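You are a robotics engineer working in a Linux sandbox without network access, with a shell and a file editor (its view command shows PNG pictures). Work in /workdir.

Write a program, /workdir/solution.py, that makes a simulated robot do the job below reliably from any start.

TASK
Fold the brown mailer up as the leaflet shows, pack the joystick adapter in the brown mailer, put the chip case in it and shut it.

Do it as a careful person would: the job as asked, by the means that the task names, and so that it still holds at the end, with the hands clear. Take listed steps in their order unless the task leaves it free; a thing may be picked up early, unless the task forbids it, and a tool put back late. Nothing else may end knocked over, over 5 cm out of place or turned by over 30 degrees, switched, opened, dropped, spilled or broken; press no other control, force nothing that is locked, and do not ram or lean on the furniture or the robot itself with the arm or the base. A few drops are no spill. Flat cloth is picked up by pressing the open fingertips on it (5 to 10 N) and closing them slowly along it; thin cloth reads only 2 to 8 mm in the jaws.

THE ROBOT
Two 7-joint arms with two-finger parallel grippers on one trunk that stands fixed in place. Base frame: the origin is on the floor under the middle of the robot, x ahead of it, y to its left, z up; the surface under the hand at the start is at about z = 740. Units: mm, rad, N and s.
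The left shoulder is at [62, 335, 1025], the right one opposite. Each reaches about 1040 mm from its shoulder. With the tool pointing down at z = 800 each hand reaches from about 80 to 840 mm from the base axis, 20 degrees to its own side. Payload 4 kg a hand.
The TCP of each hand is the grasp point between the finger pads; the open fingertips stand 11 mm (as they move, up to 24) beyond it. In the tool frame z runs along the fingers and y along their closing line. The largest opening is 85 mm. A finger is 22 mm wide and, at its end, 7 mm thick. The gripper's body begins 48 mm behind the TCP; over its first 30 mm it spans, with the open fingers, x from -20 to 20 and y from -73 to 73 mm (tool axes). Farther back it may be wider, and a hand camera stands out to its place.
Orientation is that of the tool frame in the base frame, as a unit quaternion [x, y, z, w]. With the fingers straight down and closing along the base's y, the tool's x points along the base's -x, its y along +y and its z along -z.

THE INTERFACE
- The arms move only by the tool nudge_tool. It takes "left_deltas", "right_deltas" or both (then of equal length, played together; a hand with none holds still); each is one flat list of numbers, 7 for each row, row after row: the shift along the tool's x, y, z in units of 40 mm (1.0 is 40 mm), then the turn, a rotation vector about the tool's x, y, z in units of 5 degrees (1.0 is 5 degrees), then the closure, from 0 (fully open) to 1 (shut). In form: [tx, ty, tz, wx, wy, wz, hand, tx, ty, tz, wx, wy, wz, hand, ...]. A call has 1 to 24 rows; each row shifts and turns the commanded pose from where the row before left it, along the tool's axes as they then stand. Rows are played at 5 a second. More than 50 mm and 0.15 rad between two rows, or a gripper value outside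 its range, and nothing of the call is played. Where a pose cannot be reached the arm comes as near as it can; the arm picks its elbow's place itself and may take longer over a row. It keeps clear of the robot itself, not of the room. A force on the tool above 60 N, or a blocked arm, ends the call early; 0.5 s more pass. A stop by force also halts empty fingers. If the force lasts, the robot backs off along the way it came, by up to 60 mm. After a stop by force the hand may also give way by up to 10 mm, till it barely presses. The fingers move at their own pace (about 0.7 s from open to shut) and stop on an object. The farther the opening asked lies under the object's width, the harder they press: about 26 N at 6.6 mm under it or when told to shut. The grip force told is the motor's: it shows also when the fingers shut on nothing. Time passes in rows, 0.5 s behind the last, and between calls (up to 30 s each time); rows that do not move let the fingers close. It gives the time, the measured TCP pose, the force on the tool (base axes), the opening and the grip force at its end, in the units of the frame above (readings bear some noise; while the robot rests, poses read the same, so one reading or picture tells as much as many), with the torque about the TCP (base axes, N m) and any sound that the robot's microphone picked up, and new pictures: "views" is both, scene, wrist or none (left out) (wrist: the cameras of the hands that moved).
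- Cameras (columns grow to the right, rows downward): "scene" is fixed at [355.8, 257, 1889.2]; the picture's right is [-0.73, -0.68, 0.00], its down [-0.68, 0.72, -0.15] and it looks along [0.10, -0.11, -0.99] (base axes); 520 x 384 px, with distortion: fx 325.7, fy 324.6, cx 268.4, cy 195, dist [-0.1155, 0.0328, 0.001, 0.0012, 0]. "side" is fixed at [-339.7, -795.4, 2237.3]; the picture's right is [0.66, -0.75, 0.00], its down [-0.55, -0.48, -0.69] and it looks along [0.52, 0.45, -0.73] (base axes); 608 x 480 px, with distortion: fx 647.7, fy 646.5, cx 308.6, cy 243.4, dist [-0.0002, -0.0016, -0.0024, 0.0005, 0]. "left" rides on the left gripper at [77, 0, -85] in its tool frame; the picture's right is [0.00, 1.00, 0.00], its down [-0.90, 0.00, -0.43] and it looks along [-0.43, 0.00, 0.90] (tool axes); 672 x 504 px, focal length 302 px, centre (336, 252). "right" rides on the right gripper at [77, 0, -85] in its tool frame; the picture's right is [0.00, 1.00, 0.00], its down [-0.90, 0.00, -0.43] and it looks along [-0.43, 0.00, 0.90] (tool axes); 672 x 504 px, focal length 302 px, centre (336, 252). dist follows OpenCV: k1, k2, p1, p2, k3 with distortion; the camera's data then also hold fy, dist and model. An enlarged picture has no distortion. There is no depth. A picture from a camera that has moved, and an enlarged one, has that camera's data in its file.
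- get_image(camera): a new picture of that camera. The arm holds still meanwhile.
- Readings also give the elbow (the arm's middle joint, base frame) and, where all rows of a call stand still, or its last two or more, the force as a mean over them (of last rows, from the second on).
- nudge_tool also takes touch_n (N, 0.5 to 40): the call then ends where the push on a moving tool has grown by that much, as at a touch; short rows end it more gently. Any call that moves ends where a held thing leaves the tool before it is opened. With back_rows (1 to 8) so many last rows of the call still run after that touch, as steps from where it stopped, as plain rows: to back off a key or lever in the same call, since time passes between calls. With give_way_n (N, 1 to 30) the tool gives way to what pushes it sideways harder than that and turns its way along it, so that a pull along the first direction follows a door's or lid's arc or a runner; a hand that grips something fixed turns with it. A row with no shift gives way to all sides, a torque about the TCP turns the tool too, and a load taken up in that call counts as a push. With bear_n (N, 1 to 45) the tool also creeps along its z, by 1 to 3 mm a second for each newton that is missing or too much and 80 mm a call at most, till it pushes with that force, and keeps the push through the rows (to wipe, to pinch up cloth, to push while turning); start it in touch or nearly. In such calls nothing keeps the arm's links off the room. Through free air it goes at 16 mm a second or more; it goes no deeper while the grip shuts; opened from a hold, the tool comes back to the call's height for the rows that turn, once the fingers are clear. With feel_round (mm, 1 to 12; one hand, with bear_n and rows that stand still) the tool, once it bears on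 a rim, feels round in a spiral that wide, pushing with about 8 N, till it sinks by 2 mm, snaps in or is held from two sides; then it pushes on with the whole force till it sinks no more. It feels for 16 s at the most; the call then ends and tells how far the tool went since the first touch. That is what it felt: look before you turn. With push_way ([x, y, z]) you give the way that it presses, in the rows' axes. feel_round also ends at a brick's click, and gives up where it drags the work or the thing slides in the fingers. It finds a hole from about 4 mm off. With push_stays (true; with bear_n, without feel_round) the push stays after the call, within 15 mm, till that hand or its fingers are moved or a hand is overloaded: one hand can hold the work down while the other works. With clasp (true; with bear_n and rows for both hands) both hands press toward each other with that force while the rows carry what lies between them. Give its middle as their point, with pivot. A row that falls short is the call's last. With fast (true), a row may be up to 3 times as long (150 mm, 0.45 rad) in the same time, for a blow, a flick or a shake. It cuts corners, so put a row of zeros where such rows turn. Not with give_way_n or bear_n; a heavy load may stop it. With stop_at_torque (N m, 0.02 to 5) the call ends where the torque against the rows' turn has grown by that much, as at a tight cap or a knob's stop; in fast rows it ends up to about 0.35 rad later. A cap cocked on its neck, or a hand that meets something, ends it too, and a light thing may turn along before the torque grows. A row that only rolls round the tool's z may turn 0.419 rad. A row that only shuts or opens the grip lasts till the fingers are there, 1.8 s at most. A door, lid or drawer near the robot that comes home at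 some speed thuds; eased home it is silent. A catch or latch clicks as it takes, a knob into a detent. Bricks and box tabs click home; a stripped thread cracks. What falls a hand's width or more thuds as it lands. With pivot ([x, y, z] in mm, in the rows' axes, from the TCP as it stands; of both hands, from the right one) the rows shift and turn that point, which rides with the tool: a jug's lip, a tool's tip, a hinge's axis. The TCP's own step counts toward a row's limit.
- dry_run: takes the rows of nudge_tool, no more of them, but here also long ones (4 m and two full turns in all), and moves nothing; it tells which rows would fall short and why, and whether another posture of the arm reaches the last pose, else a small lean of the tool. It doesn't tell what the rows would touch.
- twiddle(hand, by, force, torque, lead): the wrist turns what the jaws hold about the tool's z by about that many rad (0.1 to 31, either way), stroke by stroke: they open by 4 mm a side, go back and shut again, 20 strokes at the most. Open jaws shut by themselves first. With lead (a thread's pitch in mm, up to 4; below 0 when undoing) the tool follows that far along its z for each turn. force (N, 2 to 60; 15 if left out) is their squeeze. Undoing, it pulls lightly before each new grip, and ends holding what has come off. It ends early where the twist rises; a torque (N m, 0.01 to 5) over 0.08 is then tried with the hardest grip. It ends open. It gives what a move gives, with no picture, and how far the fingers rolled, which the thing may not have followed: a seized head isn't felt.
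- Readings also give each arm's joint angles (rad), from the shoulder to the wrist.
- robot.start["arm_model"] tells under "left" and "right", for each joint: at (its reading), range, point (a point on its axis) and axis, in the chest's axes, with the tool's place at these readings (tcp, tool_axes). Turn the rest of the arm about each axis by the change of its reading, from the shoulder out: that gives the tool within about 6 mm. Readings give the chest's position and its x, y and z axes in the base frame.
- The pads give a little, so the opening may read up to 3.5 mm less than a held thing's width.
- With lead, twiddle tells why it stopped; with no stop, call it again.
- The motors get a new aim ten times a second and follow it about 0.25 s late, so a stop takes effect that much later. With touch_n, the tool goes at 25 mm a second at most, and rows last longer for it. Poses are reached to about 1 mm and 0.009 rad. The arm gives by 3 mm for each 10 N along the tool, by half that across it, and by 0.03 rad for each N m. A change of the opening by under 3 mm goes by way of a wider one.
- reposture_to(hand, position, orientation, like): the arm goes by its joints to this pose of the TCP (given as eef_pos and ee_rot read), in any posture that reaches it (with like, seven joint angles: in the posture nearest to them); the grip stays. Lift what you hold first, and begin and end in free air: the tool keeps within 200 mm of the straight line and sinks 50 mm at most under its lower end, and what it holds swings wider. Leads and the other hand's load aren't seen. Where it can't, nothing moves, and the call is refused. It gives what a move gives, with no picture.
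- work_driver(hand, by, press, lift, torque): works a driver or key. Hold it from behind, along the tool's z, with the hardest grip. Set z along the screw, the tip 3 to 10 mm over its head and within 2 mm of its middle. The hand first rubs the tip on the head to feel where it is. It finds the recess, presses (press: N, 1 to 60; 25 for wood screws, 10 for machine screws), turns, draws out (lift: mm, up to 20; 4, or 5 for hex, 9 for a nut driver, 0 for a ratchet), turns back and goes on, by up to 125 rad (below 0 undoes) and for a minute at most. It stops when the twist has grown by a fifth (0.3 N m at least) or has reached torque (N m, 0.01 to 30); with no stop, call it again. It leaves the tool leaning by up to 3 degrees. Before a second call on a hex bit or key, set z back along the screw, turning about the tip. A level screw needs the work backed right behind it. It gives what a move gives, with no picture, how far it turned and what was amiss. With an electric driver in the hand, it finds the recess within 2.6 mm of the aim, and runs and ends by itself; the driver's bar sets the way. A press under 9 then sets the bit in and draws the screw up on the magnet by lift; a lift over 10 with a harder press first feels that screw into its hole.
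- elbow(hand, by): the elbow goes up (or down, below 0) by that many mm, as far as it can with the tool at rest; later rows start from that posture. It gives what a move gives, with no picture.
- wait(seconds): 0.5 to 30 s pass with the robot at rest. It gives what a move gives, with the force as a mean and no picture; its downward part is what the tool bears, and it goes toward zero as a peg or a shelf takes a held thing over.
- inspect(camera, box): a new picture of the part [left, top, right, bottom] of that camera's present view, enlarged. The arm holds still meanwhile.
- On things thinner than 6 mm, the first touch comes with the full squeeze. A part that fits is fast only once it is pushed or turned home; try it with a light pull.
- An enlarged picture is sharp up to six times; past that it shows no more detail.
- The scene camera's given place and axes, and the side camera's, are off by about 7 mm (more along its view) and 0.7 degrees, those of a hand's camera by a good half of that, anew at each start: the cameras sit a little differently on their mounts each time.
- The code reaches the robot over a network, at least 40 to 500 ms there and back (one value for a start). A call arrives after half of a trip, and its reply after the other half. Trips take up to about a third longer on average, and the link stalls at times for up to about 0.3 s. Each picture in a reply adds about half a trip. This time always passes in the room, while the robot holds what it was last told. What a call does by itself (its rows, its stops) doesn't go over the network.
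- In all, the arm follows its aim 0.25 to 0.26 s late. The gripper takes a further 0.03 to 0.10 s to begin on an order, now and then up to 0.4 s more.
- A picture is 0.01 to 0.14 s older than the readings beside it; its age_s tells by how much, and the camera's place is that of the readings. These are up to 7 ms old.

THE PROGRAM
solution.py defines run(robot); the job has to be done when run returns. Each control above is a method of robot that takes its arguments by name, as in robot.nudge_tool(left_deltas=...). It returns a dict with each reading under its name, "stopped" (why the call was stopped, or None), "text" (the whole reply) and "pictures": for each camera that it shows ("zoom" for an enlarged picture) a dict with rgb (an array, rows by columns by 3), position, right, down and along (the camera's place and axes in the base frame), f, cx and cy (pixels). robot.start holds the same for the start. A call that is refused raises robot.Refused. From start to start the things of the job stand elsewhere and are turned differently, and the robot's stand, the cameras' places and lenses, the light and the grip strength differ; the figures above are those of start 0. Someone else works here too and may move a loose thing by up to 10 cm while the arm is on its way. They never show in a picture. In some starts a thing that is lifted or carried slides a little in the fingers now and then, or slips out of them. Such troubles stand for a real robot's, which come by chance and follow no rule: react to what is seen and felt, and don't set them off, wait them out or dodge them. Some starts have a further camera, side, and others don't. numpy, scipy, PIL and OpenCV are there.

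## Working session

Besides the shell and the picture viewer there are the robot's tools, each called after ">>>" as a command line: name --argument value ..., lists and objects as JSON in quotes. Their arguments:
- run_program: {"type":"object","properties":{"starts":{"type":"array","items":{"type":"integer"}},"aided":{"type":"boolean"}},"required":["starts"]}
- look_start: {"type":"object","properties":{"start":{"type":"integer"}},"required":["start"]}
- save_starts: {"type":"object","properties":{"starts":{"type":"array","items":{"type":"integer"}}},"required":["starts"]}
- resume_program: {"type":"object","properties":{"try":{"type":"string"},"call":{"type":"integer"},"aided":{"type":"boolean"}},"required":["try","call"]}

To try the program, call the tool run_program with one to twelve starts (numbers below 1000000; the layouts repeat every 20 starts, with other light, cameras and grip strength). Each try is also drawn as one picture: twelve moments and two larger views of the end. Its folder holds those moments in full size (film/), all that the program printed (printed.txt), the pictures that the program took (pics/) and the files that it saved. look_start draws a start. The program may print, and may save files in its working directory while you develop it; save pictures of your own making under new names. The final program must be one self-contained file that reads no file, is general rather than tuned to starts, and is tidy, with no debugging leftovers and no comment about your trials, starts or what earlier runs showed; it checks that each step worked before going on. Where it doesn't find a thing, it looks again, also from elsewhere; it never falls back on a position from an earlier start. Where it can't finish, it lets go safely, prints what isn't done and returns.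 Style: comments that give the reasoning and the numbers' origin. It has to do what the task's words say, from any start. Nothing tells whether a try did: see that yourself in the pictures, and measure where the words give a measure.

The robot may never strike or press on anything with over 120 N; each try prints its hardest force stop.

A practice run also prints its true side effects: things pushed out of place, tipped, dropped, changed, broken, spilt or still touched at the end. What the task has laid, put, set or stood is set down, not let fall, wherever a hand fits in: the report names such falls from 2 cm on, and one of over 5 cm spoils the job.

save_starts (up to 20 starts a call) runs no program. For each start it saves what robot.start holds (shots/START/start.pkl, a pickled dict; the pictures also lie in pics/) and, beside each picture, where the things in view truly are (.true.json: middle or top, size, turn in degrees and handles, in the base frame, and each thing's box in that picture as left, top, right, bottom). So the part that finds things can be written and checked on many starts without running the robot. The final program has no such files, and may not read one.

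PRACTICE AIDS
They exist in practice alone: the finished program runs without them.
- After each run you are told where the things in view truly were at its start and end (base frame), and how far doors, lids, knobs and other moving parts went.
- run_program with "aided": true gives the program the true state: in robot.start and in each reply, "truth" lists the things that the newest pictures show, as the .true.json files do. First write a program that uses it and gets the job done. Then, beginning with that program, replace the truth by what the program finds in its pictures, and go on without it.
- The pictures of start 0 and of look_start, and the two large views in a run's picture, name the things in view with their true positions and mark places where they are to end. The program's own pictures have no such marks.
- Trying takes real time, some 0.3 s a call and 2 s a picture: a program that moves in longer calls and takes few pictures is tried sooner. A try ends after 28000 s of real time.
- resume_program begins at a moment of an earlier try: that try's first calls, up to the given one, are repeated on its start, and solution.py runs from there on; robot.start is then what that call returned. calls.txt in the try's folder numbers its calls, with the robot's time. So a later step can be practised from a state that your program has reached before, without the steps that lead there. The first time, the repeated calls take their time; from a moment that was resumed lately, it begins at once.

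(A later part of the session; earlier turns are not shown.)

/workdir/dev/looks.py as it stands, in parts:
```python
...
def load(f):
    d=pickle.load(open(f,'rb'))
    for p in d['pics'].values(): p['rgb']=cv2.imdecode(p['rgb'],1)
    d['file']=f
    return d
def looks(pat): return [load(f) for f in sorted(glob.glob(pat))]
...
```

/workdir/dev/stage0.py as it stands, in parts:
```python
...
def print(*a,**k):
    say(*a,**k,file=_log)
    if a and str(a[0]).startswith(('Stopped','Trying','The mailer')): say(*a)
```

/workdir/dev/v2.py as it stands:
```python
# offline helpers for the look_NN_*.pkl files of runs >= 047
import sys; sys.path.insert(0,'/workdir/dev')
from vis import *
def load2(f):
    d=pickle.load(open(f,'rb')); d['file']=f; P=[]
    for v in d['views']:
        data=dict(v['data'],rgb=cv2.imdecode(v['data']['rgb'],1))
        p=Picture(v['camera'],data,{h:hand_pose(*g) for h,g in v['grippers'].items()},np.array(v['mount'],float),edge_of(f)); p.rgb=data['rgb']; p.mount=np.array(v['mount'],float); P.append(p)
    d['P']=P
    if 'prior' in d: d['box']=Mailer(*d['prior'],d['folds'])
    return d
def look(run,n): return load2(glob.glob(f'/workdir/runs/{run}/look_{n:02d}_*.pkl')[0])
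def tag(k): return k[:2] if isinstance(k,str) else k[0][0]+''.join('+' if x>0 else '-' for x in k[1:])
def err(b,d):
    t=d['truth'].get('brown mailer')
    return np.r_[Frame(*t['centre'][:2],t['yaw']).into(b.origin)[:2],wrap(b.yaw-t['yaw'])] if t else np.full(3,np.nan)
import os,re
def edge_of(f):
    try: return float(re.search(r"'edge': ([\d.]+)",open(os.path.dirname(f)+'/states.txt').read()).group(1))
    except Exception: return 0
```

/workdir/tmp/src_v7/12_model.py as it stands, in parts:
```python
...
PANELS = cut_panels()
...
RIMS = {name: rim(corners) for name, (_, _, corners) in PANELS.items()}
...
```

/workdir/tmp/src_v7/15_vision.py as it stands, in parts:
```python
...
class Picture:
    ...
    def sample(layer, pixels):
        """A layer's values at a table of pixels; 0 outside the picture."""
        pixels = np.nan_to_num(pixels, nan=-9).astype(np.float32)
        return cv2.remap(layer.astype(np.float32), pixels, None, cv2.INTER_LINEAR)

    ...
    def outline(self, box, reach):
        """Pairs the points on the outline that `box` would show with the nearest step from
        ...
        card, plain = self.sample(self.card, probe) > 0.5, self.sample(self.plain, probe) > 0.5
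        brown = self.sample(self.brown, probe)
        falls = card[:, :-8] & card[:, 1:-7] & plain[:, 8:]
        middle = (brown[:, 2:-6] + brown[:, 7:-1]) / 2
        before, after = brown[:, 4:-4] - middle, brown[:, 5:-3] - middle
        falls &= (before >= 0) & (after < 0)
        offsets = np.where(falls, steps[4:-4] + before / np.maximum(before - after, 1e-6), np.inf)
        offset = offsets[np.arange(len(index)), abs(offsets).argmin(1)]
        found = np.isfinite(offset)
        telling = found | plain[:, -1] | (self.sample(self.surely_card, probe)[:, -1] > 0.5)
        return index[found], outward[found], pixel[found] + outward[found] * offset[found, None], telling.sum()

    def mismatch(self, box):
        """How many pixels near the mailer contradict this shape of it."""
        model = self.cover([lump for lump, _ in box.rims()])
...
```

```bash
cd /workdir; cat > tmp/t51.py <<'E'
import sys; sys.path.insert(0,'/workdir/dev')
from v2 import *
names=np.concatenate([[tag(k)]*len(RIMS[k][0]) for k in PANELS])
import collections
for run,n in (('060_start51',27),('060_start51',29),('060_start51',30),('058_start34',10)):
  d=look(run,n); print(run,n,d['unsure'])
  for reach in (24,6):
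    for p in d['P']:
        i,o,q,m=p.outline(d['box'],reach); print(reach,dict(collections.Counter(names[i//2].tolist())),m)
E
python3 tmp/t51.py; python3 - <<'E'
import pickle,numpy as np
R=pickle.load(open('/workdir/tmp/reg_base.pkl','rb'))
for f,r in R.items():
    if r and r!='none':
        bad={k:(round(a),round(b)) for k,(a,b) in r[1].items() if k in('ba','li','w+','w-') and abs(a-b)>6}
        if bad: print(f[14:-8],bad)
E
```

```text
060_start51 27 ['tuck']
24 {'fr': 26, 'w-': 3, 'fl': 36, 'o+': 11} 82
24 {'fr': 54, 'e++': 2, 'o+': 42, 't-': 2, 'fl': 30, 'ba': 1, 'e+-': 11, 'w+': 5, 'o-': 2} 166
6 {'fr': 26, 'w-': 3, 'fl': 36, 'o+': 11} 82
6 {'fr': 54, 'e++': 2, 't-': 2, 'fl': 30, 'ba': 1, 'e+-': 11, 'o+': 41, 'o-': 2} 153
060_start51 29 []
24 {'o-': 11, 'fl': 37, 'fr': 27} 78
24 {'fr': 54, 'li': 13, 'tu': 15, 'e--': 3, 'o-': 40, 'w-': 22, 'fl': 20} 206
6 {'o-': 11, 'fl': 36, 'fr': 27} 78
6 {'fr': 54, 'e--': 3, 'o-': 39, 'w-': 19, 'fl': 20, 'li': 1} 147
060_start51 30 [('wing', -1)]
24 {'fr': 27, 'o-': 11, 'fl': 38} 77
24 {'fr': 52, 'li': 35, 'tu': 49, 'e--': 3, 'o-': 44, 'w-': 5, 'fl': 22, 'w+': 4} 230
6 {'fr': 27, 'o-': 10, 'fl': 37} 77
6 {'fr': 52, 'li': 35, 'tu': 49, 'e--': 3, 'o-': 43, 'w-': 5, 'fl': 22, 'w+': 4} 220
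058_start34 10 ['front']
24 {'o+': 3, 'e-+': 15, 'e--': 12, 'fl': 33, 'fr': 32, 'e+-': 13, 'o-': 13, 't-': 4, 'i-': 37} 175
24 {'i+': 1, 'e-+': 15, 'e--': 6, 'w-': 11, 'fl': 2, 'fr': 2, 'e+-': 6, 'o-': 9} 175
6 {'e-+': 4} 198
6 {'e-+': 4} 166
052_start0/look_14 {'w+': (-6, 0)}
052_start0/look_32 {'li': (85, 91)}
052_start1/look_35 {'w+': (82, 89)}
052_start1/look_36 {'w+': (83, 89)}
052_start10/look_10 {'li': (-6, 3)}
052_start10/look_11 {'li': (-4, 3)}
052_start2/look_14 {'w-': (-6, 0)}
052_start2/look_36 {'li': (85, 91)}
052_start3/look_13 {'w+': (-6, 0)}
052_start3/look_14 {'w+': (-9, 0)}
052_start3/look_32 {'li': (85, 91)}
052_start5/look_29 {'li': (85, 91)}
052_start7/look_12 {'w-': (-7, 0)}
052_start7/look_34 {'li': (85, 91), 'w+': (101, 95)}
052_start8/look_12 {'w-': (-6, 0)}
052_start8/look_14 {'ba': (85, 78), 'li': (-23, -13)}
052_start8/look_27 {'li': (-4, -10)}
052_start8/look_28 {'ba': (83, 91), 'li': (-2, -14)}
052_start8/look_29 {'li': (-6, -14)}
052_start8/look_30 {'ba': (85, 91), 'li': (-4, -14)}
052_start9/look_10 {'li': (-7, 3)}
058_start24/look_10 {'li': (-5, 2)}
058_start31/look_10 {'w-': (-8, 0)}
058_start31/look_17 {'w-': (-7, 1)}
058_start31/look_33 {'li': (84, 91)}
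058_start32/look_30 {'li': (85, 91)}
058_start33/look_13 {'li': (-8, -2)}
058_start33/look_14 {'li': (-6, 4)}
058_start34/look_36 {'li': (106, 91)}
058_start36/look_31 {'li': (85, 91)}
058_start37/look_28 {'w+': (88, 65)}
058_start37/look_29 {'w+': (88, 65)}
058_start37/look_32 {'w-': (86, 92)}
058_start37/look_33 {'w-': (86, 92)}
058_start37/look_34 {'w-': (84, 92)}
058_start37/look_35 {'w-': (83, 92)}
058_start38/look_14 {'w+': (-6, 1)}
058_start38/look_17 {'w-': (-9, 1)}
058_start38/look_31 {'li': (85, 91)}
058_start39/look_36 {'li': (85, 91)}
060_start47/look_11 {'w-': (-7, 0)}
060_start47/look_12 {'w-': (-8, 0)}
060_start51/look_27 {'ba': (95, 87), 'w-': (-17, 1)}
060_start51/look_28 {'ba': (95, 89), 'w-': (-17, 1)}
060_start51/look_29 {'li': (-11, -4)}
060_start51/look_30 {'li': (-12, -4), 'w+': (88, 82)}
```

```bash
cd /workdir; mkdir -p tmp/src_v8; cp src/*.py tmp/src_v8/; python3 - <<'E'
p='/workdir/src/15_vision.py'; s=open(p).read()
old="""        found = np.isfinite(offset)
        telling = found | plain[:, -1] | (self.sample(self.surely_card, probe)[:, -1] > 0.5)
"""
new="""        found = np.isfinite(offset)
        telling = found | plain[:, -1] | (self.sample(self.surely_card, probe)[:, -1] > 0.5)
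        # Against the floor a panel has no outline, and a few stray steps there would swing it about.
        panel = np.repeat(np.arange(len(rims)), [2 * len(lump) for lump, _ in rims])[index]
        found &= np.bincount(panel, found)[panel] > 5
"""
assert old in s; open(p,'w').write(s.replace(old,new))
E
time python3 dev/regress.py r5; python3 - <<'E'
import pickle,numpy as np
A=pickle.load(open('/workdir/tmp/reg_base.pkl','rb')); R=pickle.load(open('/workdir/tmp/reg_r5.pkl','rb'))
for f,r in R.items():
    a=A[f]
    if r and r!='none' and a!='none':
        ch={k:(round(a[1][k][0]),round(x),round(t)) for k,(x,t) in r[1].items() if abs(abs(x-t)-abs(a[1][k][0]-t))>4}
        if ch: print(f[14:-8],ch)
E
```

```text
582 none []
place rms [0.91, 0.93, 0.35] max [3.2 3.4 1.2]
fr 582 rms 2.2 max 34 n>5 16 n>10 3
ba 484 rms 1.3 max 8 n>5 5 n>10 0
li 582 rms 2.3 max 14 n>5 37 n>10 3
tu 192 rms 4.2 max 18 n>5 19 n>10 13
w+ 457 rms 2.8 max 23 n>5 24 n>10 4
w- 428 rms 2.5 max 18 n>5 18 n>10 2
052_start1/look_11 {'e+-': (0, -8, -8)}
052_start9/look_27 {'w+': (97, 88, 95)}
058_start21/look_17 {'w+': (0, -7, 0), 'w-': (-1, -6, 1)}
058_start24/look_10 {'fr': (86, 81, 88)}
058_start24/look_17 {'w+': (0, -7, 0), 'w-': (-1, -6, 1)}
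058_start31/look_27 {'li': (-12, -7, -16)}
058_start36/look_17 {'w+': (1, -5, 0), 'w-': (-1, -5, 0)}
058_start39/look_14 {'fr': (92, 119, 85), 'e+-': (-10, -19, -8), 'e--': (-9, -17, -8)}
060_start47/look_23 {'tu': (7, 3, 11)}
060_start51/look_17 {'li': (-4, 13, 0), 'w+': (1, 22, 0)}
060_start51/look_27 {'ba': (95, 87, 87), 'w-': (-17, 1, 1)}
060_start53/look_15 {'fr': (81, 106, 86), 'e--': (-10, -15, -10)}
real	6m31.388s
user	10m58.575s
sys	0m17.723s
```

```bash
cd /workdir; cp tmp/src_v8/15_vision.py src/15_vision.py
sh dev/mk.sh </dev/null; python3 dev/smoke.py 4 11 2>&1 | tail -5
```

```text
The mailer is folded, packed and shut.
4 ok 302 calls 52 pics 628 s; farthest left (507, 'pick_up')
The mailer is folded, packed and shut.
11 ok 301 calls 52 pics 629 s; farthest left (448, 'press')
```

>>> run_program --starts '[60,61,62,63,65,66,67,68,71,77]' --aided true

```text
start 60: the program ran to its end; ended at 690 s after 347 calls; force stops 0; side effects: none; picture: runs/061_start60/film.png
truly, at the start (base frame, mm): brown mailer middle [528.0, 219.0, 741.0], turned -35.0 degrees; joystick adapter middle [461.0, 457.0, 748.0], turned 143.0 degrees; brown mailer inside top [531.0, 222.0, 743.0], turned -35.0 degrees; chip case middle [545.0, -115.0, 748.0], turned 120.0 degrees; teal club t-shirt middle [668.0, -507.0, 766.0]; brown mailer left back ear middle [484.0, 355.0, 741.0], turned to 0.0 degrees (shut 90.0, open 0.0); brown mailer left lid wing middle [543.0, 420.0, 741.0], turned to 0.0 degrees (shut 90.0, open 0.0); brown mailer left inner wall middle [372.0, 329.0, 741.0], turned to 0.0 degrees (shut 90.0, open 0.0); brown mailer left wall top middle [399.0, 310.0, 741.0], turned to 0.0 degrees (shut 90.0, open 0.0); brown mailer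 left outer wall middle [427.0, 290.0, 741.0], turned to -0.0 degrees (shut 90.0, open 0.0); brown mailer lid middle [628.0, 360.0, 741.0], turned to -0.0 degrees (shut 90.0, open 0.0); brown mailer back wall middle [578.0, 290.0, 741.0], turned to -0.0 degrees (shut 90.0, open 0.0); brown mailer tuck flap middle [675.0, 426.0, 741.0], turned to -0.0 degrees (shut 90.0, open 0.0); brown mailer left front ear middle [385.0, 215.0, 741.0], turned to -0.0 degrees (shut 90.0, open 0.0); brown mailer front wall middle [478.0, 148.0, 741.0], turned to 0.0 degrees (shut 90.0, open 0.0); brown mailer right lid wing middle [713.0, 300.0, 741.0], turned to 0.0 degrees (shut 90.0, open 0.0)
truly, at the end (base frame, mm): brown mailer middle [482.0, -11.0, 741.0], turned 90.0 degrees; joystick adapter middle [484.0, 18.0, 751.0], turned 91.0 degrees; brown mailer inside top [478.0, -11.0, 743.0], turned 90.0 degrees; chip case middle [481.0, -40.0, 751.0], turned 90.0 degrees; brown mailer left wall top middle [482.0, -101.0, 803.0], turned to 80.2 degrees (shut 90.0, open 0.0); brown mailer right wall top middle [482.0, 80.0, 803.0], turned to 82.0 degrees (shut 90.0, open 0.0); brown mailer left front ear middle [514.0, -101.0, 771.0], turned to 89.5 degrees (shut 90.0, open 0.0); brown mailer right front ear middle [514.0, 80.0, 771.0], turned to 89.5 degrees (shut 90.0, open 0.0); brown mailer left outer wall middle [482.0, -104.0, 772.0], turned to 89.6 degrees (shut 90.0, open 0.0); brown mailer right outer wall middle [482.0, 83.0, 772.0], turned to 89.6 degrees (shut 90.0, open 0.0); brown mailer left inner wall middle [482.0, -97.0, 774.0], turned to 99.0 degrees (shut 90.0, open 0.0); brown mailer left lid wing middle [481.0, -91.0, 778.0], turned to 94.0 degrees (shut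 90.0, open 0.0); brown mailer right inner wall middle [482.0, 76.0, 773.0], turned to 97.2 degrees (shut 90.0, open 0.0); brown mailer right lid wing middle [481.0, 69.0, 778.0], turned to 95.5 degrees (shut 90.0, open 0.0); brown mailer left back ear middle [451.0, -101.0, 770.0], turned to 89.5 degrees (shut 90.0, open 0.0); brown mailer right back ear middle [451.0, 80.0, 770.0], turned to 89.5 degrees (shut 90.0, open 0.0)
truly, parts that move: brown mailer left back ear turns from 90 (shut) to 0 (open) degrees: 0 at the start, -53.1 to 158.9 on the way, 89.5 at the end; brown mailer left lid wing turns from 90 (shut) to 0 (open) degrees: 0 at the start, 0 to 167.6 on the way, 94 at the end; brown mailer left inner wall turns from 90 (shut) to 0 (open) degrees: 0 at the start, 0 to 113.7 on the way, 99 at the end; brown mailer left wall top turns from 90 (shut) to 0 (open) degrees: 0 at the start, 0 to 98.7 on the way, 80.2 at the end; brown mailer left outer wall turns from 90 (shut) to 0 (open) degrees: -0 at the start, -0 to 90.5 on the way, 89.6 at the end; brown mailer lid turns from 90 (shut) to 0 (open) degrees: -0 at the start, -29.1 to 91.2 on the way, 91.1 at the end; brown mailer back wall turns from 90 (shut) to 0 (open) degrees: -0 at the start, -0 to 153.2 on the way, 91.3 at the end; brown mailer tuck flap turns from 90 (shut) to 0 (open) degrees: -0 at the start, -0 to 116.1 on the way, 88.4 at the end
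The mailer is folded, packed and shut.

start 61: the program ran to its end; ended at 708 s after 335 calls; force stops 0; side effects: none; picture: runs/061_start61/film.png
truly, at the start (base frame, mm): brown mailer middle [513.0, 129.0, 741.0], turned -81.0 degrees; joystick adapter middle [580.0, 409.0, 748.0], turned -60.0 degrees; brown mailer inside top [517.0, 130.0, 743.0], turned -81.0 degrees; chip case middle [486.0, -200.0, 748.0], turned 114.0 degrees; brown mailer right front ear middle [447.0, 2.0, 741.0], turned to -0.0 degrees (shut 90.0, open 0.0); brown mailer right inner wall middle [544.0, -59.0, 741.0], turned to 0.0 degrees (shut 90.0, open 0.0); brown mailer left inner wall middle [483.0, 318.0, 741.0], turned to 0.0 degrees (shut 90.0, open 0.0); brown mailer right wall top middle [538.0, -26.0, 741.0], turned to 0.0 degrees (shut 90.0, open 0.0); brown mailer right outer wall middle [533.0, 7.0, 741.0], turned to -0.0 degrees (shut 90.0, open 0.0); brown mailer left wall top middle [488.0, 285.0, 741.0], turned to 0.0 degrees (shut 90.0, open 0.0); brown mailer left outer wall middle [493.0, 252.0, 741.0], turned to -0.0 degrees (shut 90.0, open 0.0); brown mailer left back ear middle [579.0, 257.0, 741.0], turned to 0.0 degrees (shut 90.0, open 0.0); brown mailer left front ear middle [410.0, 229.0, 741.0], turned to -0.0 degrees (shut 90.0, open 0.0); brown mailer right back ear middle [616.0, 30.0, 741.0], turned to 0.0 degrees (shut 90.0, open 0.0); brown mailer front wall middle [428.0, 116.0, 741.0], turned to 0.0 degrees (shut 90.0, open 0.0); brown mailer left lid wing middle [667.0, 260.0, 741.0], turned to 0.0 degrees (shut 90.0, open 0.0)
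truly, at the end (base frame, mm): brown mailer middle [481.0, -9.0, 741.0], turned 90.0 degrees; joystick adapter middle [478.0, 21.0, 751.0], turned -90.0 degrees; brown mailer inside top [477.0, -9.0, 743.0], turned 90.0 degrees; chip case middle [476.0, -39.0, 751.0], turned 90.0 degrees; brown mailer left wall top middle [480.0, -100.0, 803.0], turned to 82.1 degrees (shut 90.0, open 0.0); brown mailer right wall top middle [481.0, 81.0, 803.0], turned to 81.5 degrees (shut 90.0, open 0.0); brown mailer left front ear middle [512.0, -100.0, 771.0], turned to 89.5 degrees (shut 90.0, open 0.0); brown mailer right front ear middle [513.0, 80.0, 771.0], turned to 89.5 degrees (shut 90.0, open 0.0); brown mailer left outer wall middle [480.0, -103.0, 772.0], turned to 89.6 degrees (shut 90.0, open 0.0); brown mailer right outer wall middle [481.0, 84.0, 772.0], turned to 89.6 degrees (shut 90.0, open 0.0); brown mailer left inner wall middle [480.0, -96.0, 773.0], turned to 97.1 degrees (shut 90.0, open 0.0); brown mailer left lid wing middle [480.0, -92.0, 778.0], turned to 89.1 degrees (shut 90.0, open 0.0); brown mailer right inner wall middle [481.0, 77.0, 774.0], turned to 97.8 degrees (shut 90.0, open 0.0); brown mailer right lid wing middle [480.0, 72.0, 778.0], turned to 91.4 degrees (shut 90.0, open 0.0); brown mailer left back ear middle [449.0, -99.0, 770.0], turned to 89.5 degrees (shut 90.0, open 0.0); brown mailer right back ear middle [450.0, 81.0, 770.0], turned to 89.5 degrees (shut 90.0, open 0.0)
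truly, parts that move: brown mailer right front ear turns from 90 (shut) to 0 (open) degrees: -0 at the start, -22.9 to 159.7 on the way, 89.5 at the end; brown mailer right inner wall turns from 90 (shut) to 0 (open) degrees: 0 at the start, 0 to 109.7 on the way, 97.8 at the end; brown mailer left inner wall turns from 90 (shut) to 0 (open) degrees: 0 at the start, 0 to 110.4 on the way, 97.1 at the end; brown mailer right wall top turns from 90 (shut) to 0 (open) degrees: 0 at the start, 0 to 99.5 on the way, 81.5 at the end; brown mailer right outer wall turns from 90 (shut) to 0 (open) degrees: -0 at the start, -0 to 90.4 on the way, 89.6 at the end; brown mailer left wall top turns from 90 (shut) to 0 (open) degrees: 0 at the start, 0 to 99.4 on the way, 82.1 at the end; brown mailer left outer wall turns from 90 (shut) to 0 (open) degrees: -0 at the start, -0 to 90.4 on the way, 89.6 at the end; brown mailer left back ear turns from 90 (shut) to 0 (open) degrees: 0 at the start, -54.7 to 161.5 on the way, 89.5 at the end
The mailer is folded, packed and shut.

start 62: the program ran to its end; ended at 728 s after 333 calls; force stops 0; side effects: none; picture: runs/061_start62/film.png
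truly, at the start (base frame, mm): brown mailer middle [605.0, 67.0, 741.0], turned 25.0 degrees; joystick adapter middle [501.0, 410.0, 748.0], turned 134.0 degrees; brown mailer inside top [604.0, 71.0, 743.0], turned 25.0 degrees; chip case middle [638.0, -116.0, 748.0], turned -79.0 degrees; brown mailer left inner wall middle [432.0, -13.0, 741.0], turned to 0.0 degrees (shut 90.0, open 0.0); brown mailer left wall top middle [462.0, 1.0, 741.0], turned to 0.0 degrees (shut 90.0, open 0.0); brown mailer left front ear middle [537.0, -59.0, 741.0], turned to -0.0 degrees (shut 90.0, open 0.0); brown mailer left outer wall middle [493.0, 15.0, 741.0], turned to -0.0 degrees (shut 90.0, open 0.0); brown mailer tuck flap middle [499.0, 298.0, 741.0], turned to -0.0 degrees (shut 90.0, open 0.0); brown mailer left back ear middle [465.0, 97.0, 741.0], turned to 0.0 degrees (shut 90.0, open 0.0); brown mailer lid middle [533.0, 224.0, 741.0], turned to -0.0 degrees (shut 90.0, open 0.0); brown mailer left lid wing middle [438.0, 181.0, 741.0], turned to 0.0 degrees (shut 90.0, open 0.0); brown mailer front wall middle [642.0, -12.0, 741.0], turned to 0.0 degrees (shut 90.0, open 0.0); brown mailer right lid wing middle [628.0, 268.0, 741.0], turned to 0.0 degrees (shut 90.0, open 0.0); brown mailer back wall middle [569.0, 146.0, 741.0], turned to -0.0 degrees (shut 90.0, open 0.0); brown mailer right back ear middle [674.0, 193.0, 741.0], turned to 0.0 degrees (shut 90.0, open 0.0)
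truly, at the end (base frame, mm): brown mailer middle [482.0, -11.0, 741.0], turned 91.0 degrees; joystick adapter middle [482.0, 17.0, 751.0], turned 90.0 degrees; brown mailer inside top [478.0, -11.0, 743.0], turned 91.0 degrees; chip case middle [481.0, -40.0, 751.0], turned -90.0 degrees; brown mailer left wall top middle [483.0, -101.0, 803.0], turned to 80.6 degrees (shut 90.0, open 0.0); brown mailer right wall top middle [481.0, 80.0, 803.0], turned to 80.7 degrees (shut 90.0, open 0.0); brown mailer left front ear middle [515.0, -100.0, 771.0], turned to 89.5 degrees (shut 90.0, open 0.0); brown mailer right front ear middle [513.0, 80.0, 771.0], turned to 89.5 degrees (shut 90.0, open 0.0); brown mailer left outer wall middle [483.0, -104.0, 772.0], turned to 89.6 degrees (shut 90.0, open 0.0); brown mailer right outer wall middle [481.0, 83.0, 772.0], turned to 89.6 degrees (shut 90.0, open 0.0); brown mailer left inner wall middle [483.0, -97.0, 774.0], turned to 98.7 degrees (shut 90.0, open 0.0); brown mailer left lid wing middle [482.0, -91.0, 778.0], turned to 93.9 degrees (shut 90.0, open 0.0); brown mailer right inner wall middle [481.0, 76.0, 774.0], turned to 98.5 degrees (shut 90.0, open 0.0); brown mailer right lid wing middle [481.0, 70.0, 778.0], turned to 93.1 degrees (shut 90.0, open 0.0); brown mailer left back ear middle [452.0, -101.0, 770.0], turned to 89.5 degrees (shut 90.0, open 0.0); brown mailer right back ear middle [450.0, 79.0, 770.0], turned to 89.5 degrees (shut 90.0, open 0.0)
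truly, parts that move: brown mailer left inner wall turns from 90 (shut) to 0 (open) degrees: 0 at the start, 0 to 113.8 on the way, 98.7 at the end; brown mailer left wall top turns from 90 (shut) to 0 (open) degrees: 0 at the start, 0 to 99.1 on the way, 80.6 at the end; brown mailer left front ear turns from 90 (shut) to 0 (open) degrees: -0 at the start, -21.6 to 158.6 on the way, 89.5 at the end; brown mailer left outer wall turns from 90 (shut) to 0 (open) degrees: -0 at the start, -0 to 90.4 on the way, 89.6 at the end; brown mailer tuck flap turns from 90 (shut) to 0 (open) degrees: -0 at the start, -0 to 114.4 on the way, 88.4 at the end; brown mailer left back ear turns from 90 (shut) to 0 (open) degrees: 0 at the start, -51.3 to 162 on the way, 89.5 at the end; brown mailer lid turns from 90 (shut) to 0 (open) degrees: -0 at the start, -29.3 to 91.2 on the way, 91.1 at the end; brown mailer left lid wing turns from 90 (shut) to 0 (open) degrees: 0 at the start, -0.5 to 167.5 on the way, 93.9 at the end
The mailer is folded, packed and shut.

start 63: the program ran to its end; ended at 721 s after 341 calls; force stops 0; side effects: none; picture: runs/061_start63/film.png
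truly, at the start (base frame, mm): brown mailer middle [477.0, 174.0, 741.0], turned -57.0 degrees; joystick adapter middle [535.0, 485.0, 748.0], turned 13.0 degrees; brown mailer inside top [480.0, 176.0, 743.0], turned -57.0 degrees; chip case middle [468.0, -116.0, 748.0], turned -70.0 degrees; brown mailer right front ear middle [469.0, 31.0, 741.0], turned to -0.0 degrees (shut 90.0, open 0.0); brown mailer front wall middle [404.0, 126.0, 741.0], turned to 0.0 degrees (shut 90.0, open 0.0); brown mailer right outer wall middle [545.0, 70.0, 741.0], turned to -0.0 degrees (shut 90.0, open 0.0); brown mailer right wall top middle [564.0, 42.0, 741.0], turned to 0.0 degrees (shut 90.0, open 0.0); brown mailer right inner wall middle [582.0, 14.0, 741.0], turned to 0.0 degrees (shut 90.0, open 0.0); brown mailer left lid wing middle [564.0, 356.0, 741.0], turned to 0.0 degrees (shut 90.0, open 0.0); brown mailer left front ear middle [342.0, 223.0, 741.0], turned to -0.0 degrees (shut 90.0, open 0.0); brown mailer left back ear middle [485.0, 317.0, 741.0], turned to 0.0 degrees (shut 90.0, open 0.0); brown mailer right back ear middle [612.0, 125.0, 741.0], turned to 0.0 degrees (shut 90.0, open 0.0); brown mailer left outer wall middle [409.0, 278.0, 741.0], turned to -0.0 degrees (shut 90.0, open 0.0); brown mailer lid middle [621.0, 269.0, 741.0], turned to -0.0 degrees (shut 90.0, open 0.0); brown mailer back wall middle [550.0, 222.0, 741.0], turned to -0.0 degrees (shut 90.0, open 0.0)
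truly, at the end (base frame, mm): brown mailer middle [483.0, -7.0, 741.0], turned 90.0 degrees; joystick adapter middle [487.0, 23.0, 751.0], turned 89.0 degrees; brown mailer inside top [479.0, -7.0, 743.0], turned 90.0 degrees; chip case middle [484.0, -37.0, 751.0], turned -90.0 degrees; brown mailer left wall top middle [483.0, -97.0, 803.0], turned to 81.0 degrees (shut 90.0, open 0.0); brown mailer right wall top middle [483.0, 83.0, 803.0], turned to 81.6 degrees (shut 90.0, open 0.0); brown mailer left front ear middle [515.0, -97.0, 771.0], turned to 89.5 degrees (shut 90.0, open 0.0); brown mailer right front ear middle [515.0, 83.0, 771.0], turned to 89.5 degrees (shut 90.0, open 0.0); brown mailer left outer wall middle [483.0, -101.0, 772.0], turned to 89.6 degrees (shut 90.0, open 0.0); brown mailer right outer wall middle [483.0, 86.0, 772.0], turned to 89.6 degrees (shut 90.0, open 0.0); brown mailer left inner wall middle [483.0, -93.0, 774.0], turned to 98.3 degrees (shut 90.0, open 0.0); brown mailer left lid wing middle [482.0, -89.0, 778.0], turned to 89.0 degrees (shut 90.0, open 0.0); brown mailer right inner wall middle [483.0, 79.0, 774.0], turned to 97.6 degrees (shut 90.0, open 0.0); brown mailer right lid wing middle [482.0, 75.0, 778.0], turned to 89.5 degrees (shut 90.0, open 0.0); brown mailer left back ear middle [452.0, -97.0, 770.0], turned to 89.5 degrees (shut 90.0, open 0.0); brown mailer right back ear middle [452.0, 83.0, 770.0], turned to 89.5 degrees (shut 90.0, open 0.0)
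truly, parts that move: brown mailer right front ear turns from 90 (shut) to 0 (open) degrees: -0 at the start, -15.5 to 160.2 on the way, 89.5 at the end; brown mailer front wall turns from 90 (shut) to 0 (open) degrees: 0 at the start, 0 to 142.2 on the way, 89.1 at the end; brown mailer right outer wall turns from 90 (shut) to 0 (open) degrees: -0 at the start, -0 to 90.4 on the way, 89.6 at the end; brown mailer right wall top turns from 90 (shut) to 0 (open) degrees: 0 at the start, 0 to 93 on the way, 81.6 at the end; brown mailer right inner wall turns from 90 (shut) to 0 (open) degrees: 0 at the start, 0 to 109.6 on the way, 97.6 at the end; brown mailer left lid wing turns from 90 (shut) to 0 (open) degrees: 0 at the start, 0 to 156.5 on the way, 89 at the end; brown mailer left front ear turns from 90 (shut) to 0 (open) degrees: -0 at the start, -15.5 to 163.5 on the way, 89.5 at the end; brown mailer left back ear turns from 90 (shut) to 0 (open) degrees: 0 at the start, -54.9 to 159.1 on the way, 89.5 at the end
The mailer is folded, packed and shut.

start 65: the program ran to its end; ended at 757 s after 321 calls; force stops 0; side effects: none; picture: runs/061_start65/film.png
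truly, at the start (base frame, mm): brown mailer middle [583.0, 62.0, 741.0], turned 132.0 degrees; joystick adapter middle [564.0, 288.0, 748.0], turned 157.0 degrees; brown mailer inside top [580.0, 59.0, 743.0], turned 132.0 degrees; chip case middle [329.0, -197.0, 748.0], turned 6.0 degrees; brown mailer left lid wing middle [523.0, -131.0, 741.0], turned to 0.0 degrees (shut 90.0, open 0.0); brown mailer right inner wall middle [456.0, 205.0, 741.0], turned to 0.0 degrees (shut 90.0, open 0.0); brown mailer right wall top middle [478.0, 180.0, 741.0], turned to 0.0 degrees (shut 90.0, open 0.0); brown mailer left back ear middle [596.0, -81.0, 741.0], turned to 0.0 degrees (shut 90.0, open 0.0); brown mailer right outer wall middle [501.0, 155.0, 741.0], turned to -0.0 degrees (shut 90.0, open 0.0); brown mailer right front ear middle [571.0, 205.0, 741.0], turned to -0.0 degrees (shut 90.0, open 0.0); brown mailer lid middle [454.0, -53.0, 741.0], turned to -0.0 degrees (shut 90.0, open 0.0); brown mailer back wall middle [518.0, 4.0, 741.0], turned to -0.0 degrees (shut 90.0, open 0.0); brown mailer tuck flap middle [393.0, -107.0, 741.0], turned to -0.0 degrees (shut 90.0, open 0.0); brown mailer right back ear middle [443.0, 91.0, 741.0], turned to 0.0 degrees (shut 90.0, open 0.0); brown mailer left outer wall middle [666.0, -31.0, 741.0], turned to -0.0 degrees (shut 90.0, open 0.0); brown mailer left wall top middle [688.0, -56.0, 741.0], turned to 0.0 degrees (shut 90.0, open 0.0)
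truly, at the end (base frame, mm): brown mailer middle [480.0, -10.0, 741.0], turned 90.0 degrees; joystick adapter middle [479.0, 19.0, 751.0], turned -90.0 degrees; brown mailer inside top [476.0, -10.0, 743.0], turned 90.0 degrees; chip case middle [479.0, -40.0, 751.0], turned -90.0 degrees; brown mailer left wall top middle [480.0, -100.0, 803.0], turned to 81.1 degrees (shut 90.0, open 0.0); brown mailer right wall top middle [481.0, 80.0, 803.0], turned to 83.1 degrees (shut 90.0, open 0.0); brown mailer left front ear middle [512.0, -101.0, 771.0], turned to 89.5 degrees (shut 90.0, open 0.0); brown mailer right front ear middle [513.0, 80.0, 771.0], turned to 89.5 degrees (shut 90.0, open 0.0); brown mailer left outer wall middle [480.0, -104.0, 772.0], turned to 89.6 degrees (shut 90.0, open 0.0); brown mailer right outer wall middle [481.0, 83.0, 772.0], turned to 89.6 degrees (shut 90.0, open 0.0); brown mailer left inner wall middle [480.0, -97.0, 774.0], turned to 98.1 degrees (shut 90.0, open 0.0); brown mailer left lid wing middle [479.0, -92.0, 778.0], turned to 89.8 degrees (shut 90.0, open 0.0); brown mailer right inner wall middle [481.0, 76.0, 773.0], turned to 96.1 degrees (shut 90.0, open 0.0); brown mailer right lid wing middle [480.0, 71.0, 778.0], turned to 91.5 degrees (shut 90.0, open 0.0); brown mailer left back ear middle [449.0, -100.0, 770.0], turned to 89.5 degrees (shut 90.0, open 0.0); brown mailer right back ear middle [450.0, 80.0, 770.0], turned to 89.5 degrees (shut 90.0, open 0.0)
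truly, parts that move: brown mailer left lid wing turns from 90 (shut) to 0 (open) degrees: 0 at the start, 0 to 159.8 on the way, 89.8 at the end; brown mailer right inner wall turns from 90 (shut) to 0 (open) degrees: 0 at the start, 0 to 109.6 on the way, 96.1 at the end; brown mailer right wall top turns from 90 (shut) to 0 (open) degrees: 0 at the start, 0 to 99 on the way, 83.1 at the end; brown mailer left back ear turns from 90 (shut) to 0 (open) degrees: 0 at the start, -51.3 to 159.2 on the way, 89.5 at the end; brown mailer right outer wall turns from 90 (shut) to 0 (open) degrees: -0 at the start, -0 to 90.4 on the way, 89.6 at the end; brown mailer right front ear turns from 90 (shut) to 0 (open) degrees: -0 at the start, -24.4 to 164.7 on the way, 89.5 at the end; brown mailer lid turns from 90 (shut) to 0 (open) degrees: -0 at the start, -29.2 to 91.4 on the way, 91.2 at the end; brown mailer back wall turns from 90 (shut) to 0 (open) degrees: -0 at the start, -0 to 152.7 on the way, 91.2 at the end
The mailer is folded, packed and shut.

start 66: the program ran to its end; ended at 690 s after 364 calls; force stops 0; side effects: none; picture: runs/061_start66/film.png
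truly, at the start (base frame, mm): brown mailer middle [546.0, 13.0, 741.0], turned 8.0 degrees; joystick adapter middle [488.0, 382.0, 748.0], turned 136.0 degrees; brown mailer inside top [546.0, 17.0, 743.0], turned 8.0 degrees; chip case middle [582.0, -186.0, 748.0], turned 65.0 degrees; brown mailer left front ear middle [445.0, -88.0, 741.0], turned to -0.0 degrees (shut 90.0, open 0.0); brown mailer front wall middle [558.0, -73.0, 741.0], turned to 0.0 degrees (shut 90.0, open 0.0); brown mailer tuck flap middle [510.0, 264.0, 741.0], turned to -0.0 degrees (shut 90.0, open 0.0); brown mailer lid middle [521.0, 183.0, 741.0], turned to -0.0 degrees (shut 90.0, open 0.0); brown mailer left lid wing middle [418.0, 169.0, 741.0], turned to 0.0 degrees (shut 90.0, open 0.0); brown mailer left outer wall middle [423.0, -5.0, 741.0], turned to -0.0 degrees (shut 90.0, open 0.0); brown mailer right front ear middle [672.0, -56.0, 741.0], turned to -0.0 degrees (shut 90.0, open 0.0); brown mailer left wall top middle [390.0, -10.0, 741.0], turned to -0.0 degrees (shut 90.0, open 0.0); brown mailer left inner wall middle [357.0, -15.0, 741.0], turned to -0.0 degrees (shut 90.0, open 0.0); brown mailer right lid wing middle [625.0, 199.0, 741.0], turned to 0.0 degrees (shut 90.0, open 0.0); brown mailer back wall middle [534.0, 99.0, 741.0], turned to -0.0 degrees (shut 90.0, open 0.0); brown mailer left back ear middle [420.0, 81.0, 741.0], turned to 0.0 degrees (shut 90.0, open 0.0)
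truly, at the end (base frame, mm): brown mailer middle [483.0, -8.0, 741.0], turned 91.0 degrees; joystick adapter middle [487.0, 20.0, 751.0], turned 91.0 degrees; brown mailer inside top [479.0, -8.0, 743.0], turned 91.0 degrees; chip case middle [486.0, -38.0, 751.0], turned 90.0 degrees; brown mailer left wall top middle [484.0, -99.0, 803.0], turned to 83.1 degrees (shut 90.0, open 0.0); brown mailer right wall top middle [482.0, 82.0, 803.0], turned to 80.7 degrees (shut 90.0, open 0.0); brown mailer right front ear middle [514.0, 82.0, 771.0], turned to 89.5 degrees (shut 90.0, open 0.0); brown mailer left front ear middle [516.0, -98.0, 771.0], turned to 89.5 degrees (shut 90.0, open 0.0); brown mailer left outer wall middle [484.0, -102.0, 772.0], turned to 89.6 degrees (shut 90.0, open 0.0); brown mailer right outer wall middle [482.0, 85.0, 772.0], turned to 89.6 degrees (shut 90.0, open 0.0); brown mailer left inner wall middle [484.0, -95.0, 773.0], turned to 96.2 degrees (shut 90.0, open 0.0); brown mailer left lid wing middle [483.0, -90.0, 778.0], turned to 91.1 degrees (shut 90.0, open 0.0); brown mailer right inner wall middle [482.0, 78.0, 774.0], turned to 98.5 degrees (shut 90.0, open 0.0); brown mailer right lid wing middle [481.0, 71.0, 778.0], turned to 95.9 degrees (shut 90.0, open 0.0); brown mailer left back ear middle [453.0, -99.0, 770.0], turned to 89.5 degrees (shut 90.0, open 0.0); brown mailer lid middle [483.0, -8.0, 800.0], turned to 91.1 degrees (shut 90.0, open 0.0)
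truly, parts that move: brown mailer left front ear turns from 90 (shut) to 0 (open) degrees: -0 at the start, -18.9 to 167.1 on the way, 89.5 at the end; brown mailer front wall turns from 90 (shut) to 0 (open) degrees: 0 at the start, 0 to 143.2 on the way, 89.1 at the end; brown mailer tuck flap turns from 90 (shut) to 0 (open) degrees: -0 at the start, -0 to 114.2 on the way, 88.4 at the end; brown mailer lid turns from 90 (shut) to 0 (open) degrees: -0 at the start, -28.2 to 91.2 on the way, 91.1 at the end; brown mailer left lid wing turns from 90 (shut) to 0 (open) degrees: 0 at the start, 0 to 163 on the way, 91.1 at the end; brown mailer left outer wall turns from 90 (shut) to 0 (open) degrees: -0 at the start, -0 to 90.4 on the way, 89.6 at the end; brown mailer right front ear turns from 90 (shut) to 0 (open) degrees: -0 at the start, -18.9 to 163.4 on the way, 89.5 at the end; brown mailer left wall top turns from 90 (shut) to 0 (open) degrees: -0 at the start, -0 to 99 on the way, 83.1 at the end
The mailer is folded, packed and shut.

start 67: the program ran to its end; ended at 682 s after 348 calls; force stops 0; side effects: none; picture: runs/061_start67/film.png
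truly, at the start (base frame, mm): brown mailer middle [513.0, 213.0, 741.0], turned -61.0 degrees; joystick adapter middle [478.0, 489.0, 748.0], turned -122.0 degrees; brown mailer inside top [517.0, 215.0, 743.0], turned -61.0 degrees; chip case middle [627.0, -94.0, 748.0], turned 8.0 degrees; teal club t-shirt middle [668.0, -507.0, 766.0]; brown mailer left inner wall middle [422.0, 381.0, 741.0], turned to 0.0 degrees (shut 90.0, open 0.0); brown mailer left back ear middle [533.0, 355.0, 741.0], turned to 0.0 degrees (shut 90.0, open 0.0); brown mailer left wall top middle [438.0, 352.0, 741.0], turned to 0.0 degrees (shut 90.0, open 0.0); brown mailer left outer wall middle [454.0, 322.0, 741.0], turned to -0.0 degrees (shut 90.0, open 0.0); brown mailer left lid wing middle [615.0, 388.0, 741.0], turned to 0.0 degrees (shut 90.0, open 0.0); brown mailer left front ear middle [383.0, 273.0, 741.0], turned to -0.0 degrees (shut 90.0, open 0.0); brown mailer back wall middle [590.0, 255.0, 741.0], turned to -0.0 degrees (shut 90.0, open 0.0); brown mailer lid middle [665.0, 296.0, 741.0], turned to -0.0 degrees (shut 90.0, open 0.0); brown mailer front wall middle [437.0, 172.0, 741.0], turned to 0.0 degrees (shut 90.0, open 0.0); brown mailer tuck flap middle [736.0, 335.0, 741.0], turned to -0.0 degrees (shut 90.0, open 0.0); folded club t-shirt middle [577.0, -863.0, 771.0], turned -89.0 degrees
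truly, at the end (base frame, mm): brown mailer middle [481.0, -10.0, 741.0], turned 90.0 degrees; joystick adapter middle [481.0, 20.0, 751.0], turned -91.0 degrees; brown mailer inside top [477.0, -10.0, 743.0], turned 90.0 degrees; chip case middle [481.0, -40.0, 751.0], turned -90.0 degrees; brown mailer left wall top middle [481.0, -101.0, 803.0], turned to 83.1 degrees (shut 90.0, open 0.0); brown mailer right wall top middle [482.0, 80.0, 803.0], turned to 82.5 degrees (shut 90.0, open 0.0); brown mailer left front ear middle [513.0, -101.0, 771.0], turned to 89.5 degrees (shut 90.0, open 0.0); brown mailer right front ear middle [514.0, 80.0, 771.0], turned to 89.5 degrees (shut 90.0, open 0.0); brown mailer left outer wall middle [481.0, -104.0, 772.0], turned to 89.6 degrees (shut 90.0, open 0.0); brown mailer right outer wall middle [482.0, 83.0, 772.0], turned to 89.6 degrees (shut 90.0, open 0.0); brown mailer left lid wing middle [480.0, -93.0, 778.0], turned to 89.0 degrees (shut 90.0, open 0.0); brown mailer left inner wall middle [481.0, -97.0, 773.0], turned to 96.2 degrees (shut 90.0, open 0.0); brown mailer right lid wing middle [481.0, 72.0, 778.0], turned to 89.0 degrees (shut 90.0, open 0.0); brown mailer right inner wall middle [482.0, 76.0, 773.0], turned to 96.8 degrees (shut 90.0, open 0.0); brown mailer left back ear middle [450.0, -100.0, 770.0], turned to 89.5 degrees (shut 90.0, open 0.0); brown mailer right back ear middle [451.0, 80.0, 770.0], turned to 89.5 degrees (shut 90.0, open 0.0)
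truly, parts that move: brown mailer left inner wall turns from 90 (shut) to 0 (open) degrees: 0 at the start, 0 to 103.5 on the way, 96.2 at the end; brown mailer left back ear turns from 90 (shut) to 0 (open) degrees: 0 at the start, -53.8 to 157.8 on the way, 89.5 at the end; brown mailer left wall top turns from 90 (shut) to 0 (open) degrees: 0 at the start, 0 to 99.1 on the way, 83.1 at the end; brown mailer left outer wall turns from 90 (shut) to 0 (open) degrees: -0 at the start, -0 to 90.4 on the way, 89.6 at the end; brown mailer left lid wing turns from 90 (shut) to 0 (open) degrees: 0 at the start, 0 to 155.1 on the way, 89 at the end; brown mailer left front ear turns from 90 (shut) to 0 (open) degrees: -0 at the start, -16.9 to 162.5 on the way, 89.5 at the end; brown mailer back wall turns from 90 (shut) to 0 (open) degrees: -0 at the start, -0 to 153.4 on the way, 91.2 at the end; brown mailer lid turns from 90 (shut) to 0 (open) degrees: -0 at the start, -29.9 to 91.8 on the way, 91.2 at the end
The mailer is folded, packed and shut.

start 68: the program ran to its end; ended at 733 s after 381 calls; force stops 0; side effects: none; picture: runs/061_start68/film.png
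truly, at the start (base frame, mm): brown mailer middle [577.0, 236.0, 741.0], turned -97.0 degrees; joystick adapter middle [716.0, 511.0, 748.0], turned -14.0 degrees; brown mailer inside top [581.0, 236.0, 743.0], turned -97.0 degrees; chip case middle [595.0, -47.0, 748.0], turned -153.0 degrees; brown mailer left front ear middle [507.0, 361.0, 741.0], turned to -0.0 degrees (shut 90.0, open 0.0); brown mailer left inner wall middle [601.0, 426.0, 741.0], turned to 0.0 degrees (shut 90.0, open 0.0); brown mailer left wall top middle [597.0, 393.0, 741.0], turned to 0.0 degrees (shut 90.0, open 0.0); brown mailer left outer wall middle [593.0, 359.0, 741.0], turned to -0.0 degrees (shut 90.0, open 0.0); brown mailer left back ear middle [677.0, 339.0, 741.0], turned to 0.0 degrees (shut 90.0, open 0.0); brown mailer front wall middle [491.0, 247.0, 741.0], turned to 0.0 degrees (shut 90.0, open 0.0); brown mailer right front ear middle [478.0, 133.0, 741.0], turned to -0.0 degrees (shut 90.0, open 0.0); brown mailer right inner wall middle [553.0, 47.0, 741.0], turned to 0.0 degrees (shut 90.0, open 0.0); brown mailer right wall top middle [557.0, 80.0, 741.0], turned to 0.0 degrees (shut 90.0, open 0.0); brown mailer back wall middle [664.0, 225.0, 741.0], turned to -0.0 degrees (shut 90.0, open 0.0); brown mailer right outer wall middle [562.0, 113.0, 741.0], turned to -0.0 degrees (shut 90.0, open 0.0); brown mailer left lid wing middle [762.0, 318.0, 741.0], turned to 0.0 degrees (shut 90.0, open 0.0)
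truly, at the end (base frame, mm): brown mailer middle [495.0, -9.0, 741.0], turned 91.0 degrees; joystick adapter middle [496.0, 20.0, 751.0], turned 91.0 degrees; brown mailer inside top [491.0, -9.0, 743.0], turned 91.0 degrees; chip case middle [497.0, -40.0, 751.0], turned 92.0 degrees; brown mailer left wall top middle [497.0, -99.0, 803.0], turned to 84.7 degrees (shut 90.0, open 0.0); brown mailer right wall top middle [493.0, 81.0, 803.0], turned to 81.7 degrees (shut 90.0, open 0.0); brown mailer left front ear middle [529.0, -99.0, 771.0], turned to 89.5 degrees (shut 90.0, open 0.0); brown mailer right front ear middle [525.0, 82.0, 771.0], turned to 89.5 degrees (shut 90.0, open 0.0); brown mailer left outer wall middle [497.0, -103.0, 772.0], turned to 89.6 degrees (shut 90.0, open 0.0); brown mailer left lid wing middle [496.0, -92.0, 778.0], turned to 89.0 degrees (shut 90.0, open 0.0); brown mailer left inner wall middle [497.0, -96.0, 773.0], turned to 94.6 degrees (shut 90.0, open 0.0); brown mailer right outer wall middle [493.0, 84.0, 772.0], turned to 89.6 degrees (shut 90.0, open 0.0); brown mailer right inner wall middle [493.0, 77.0, 773.0], turned to 97.6 degrees (shut 90.0, open 0.0); brown mailer right lid wing middle [493.0, 71.0, 778.0], turned to 93.7 degrees (shut 90.0, open 0.0); brown mailer left back ear middle [466.0, -100.0, 770.0], turned to 89.5 degrees (shut 90.0, open 0.0); brown mailer right back ear middle [463.0, 80.0, 770.0], turned to 89.5 degrees (shut 90.0, open 0.0)
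truly, parts that move: brown mailer left front ear turns from 90 (shut) to 0 (open) degrees: -0 at the start, -24.9 to 159.2 on the way, 89.5 at the end; brown mailer left inner wall turns from 90 (shut) to 0 (open) degrees: 0 at the start, 0 to 109.5 on the way, 94.6 at the end; brown mailer left wall top turns from 90 (shut) to 0 (open) degrees: 0 at the start, 0 to 99.2 on the way, 84.7 at the end; brown mailer left outer wall turns from 90 (shut) to 0 (open) degrees: -0 at the start, -0 to 90.4 on the way, 89.6 at the end; brown mailer left back ear turns from 90 (shut) to 0 (open) degrees: 0 at the start, -54.2 to 160.5 on the way, 89.5 at the end; brown mailer front wall turns from 90 (shut) to 0 (open) degrees: 0 at the start, 0 to 145.3 on the way, 88.9 at the end; brown mailer right front ear turns from 90 (shut) to 0 (open) degrees: -0 at the start, -24.9 to 170.3 on the way, 89.5 at the end; brown mailer right inner wall turns from 90 (shut) to 0 (open) degrees: 0 at the start, 0 to 106 on the way, 97.6 at the end
retry 15 shut the lid
The mailer is folded, packed and shut.

start 71: the program ran to its end; ended at 741 s after 375 calls; force stops 0; side effects: none; picture: runs/061_start71/film.png
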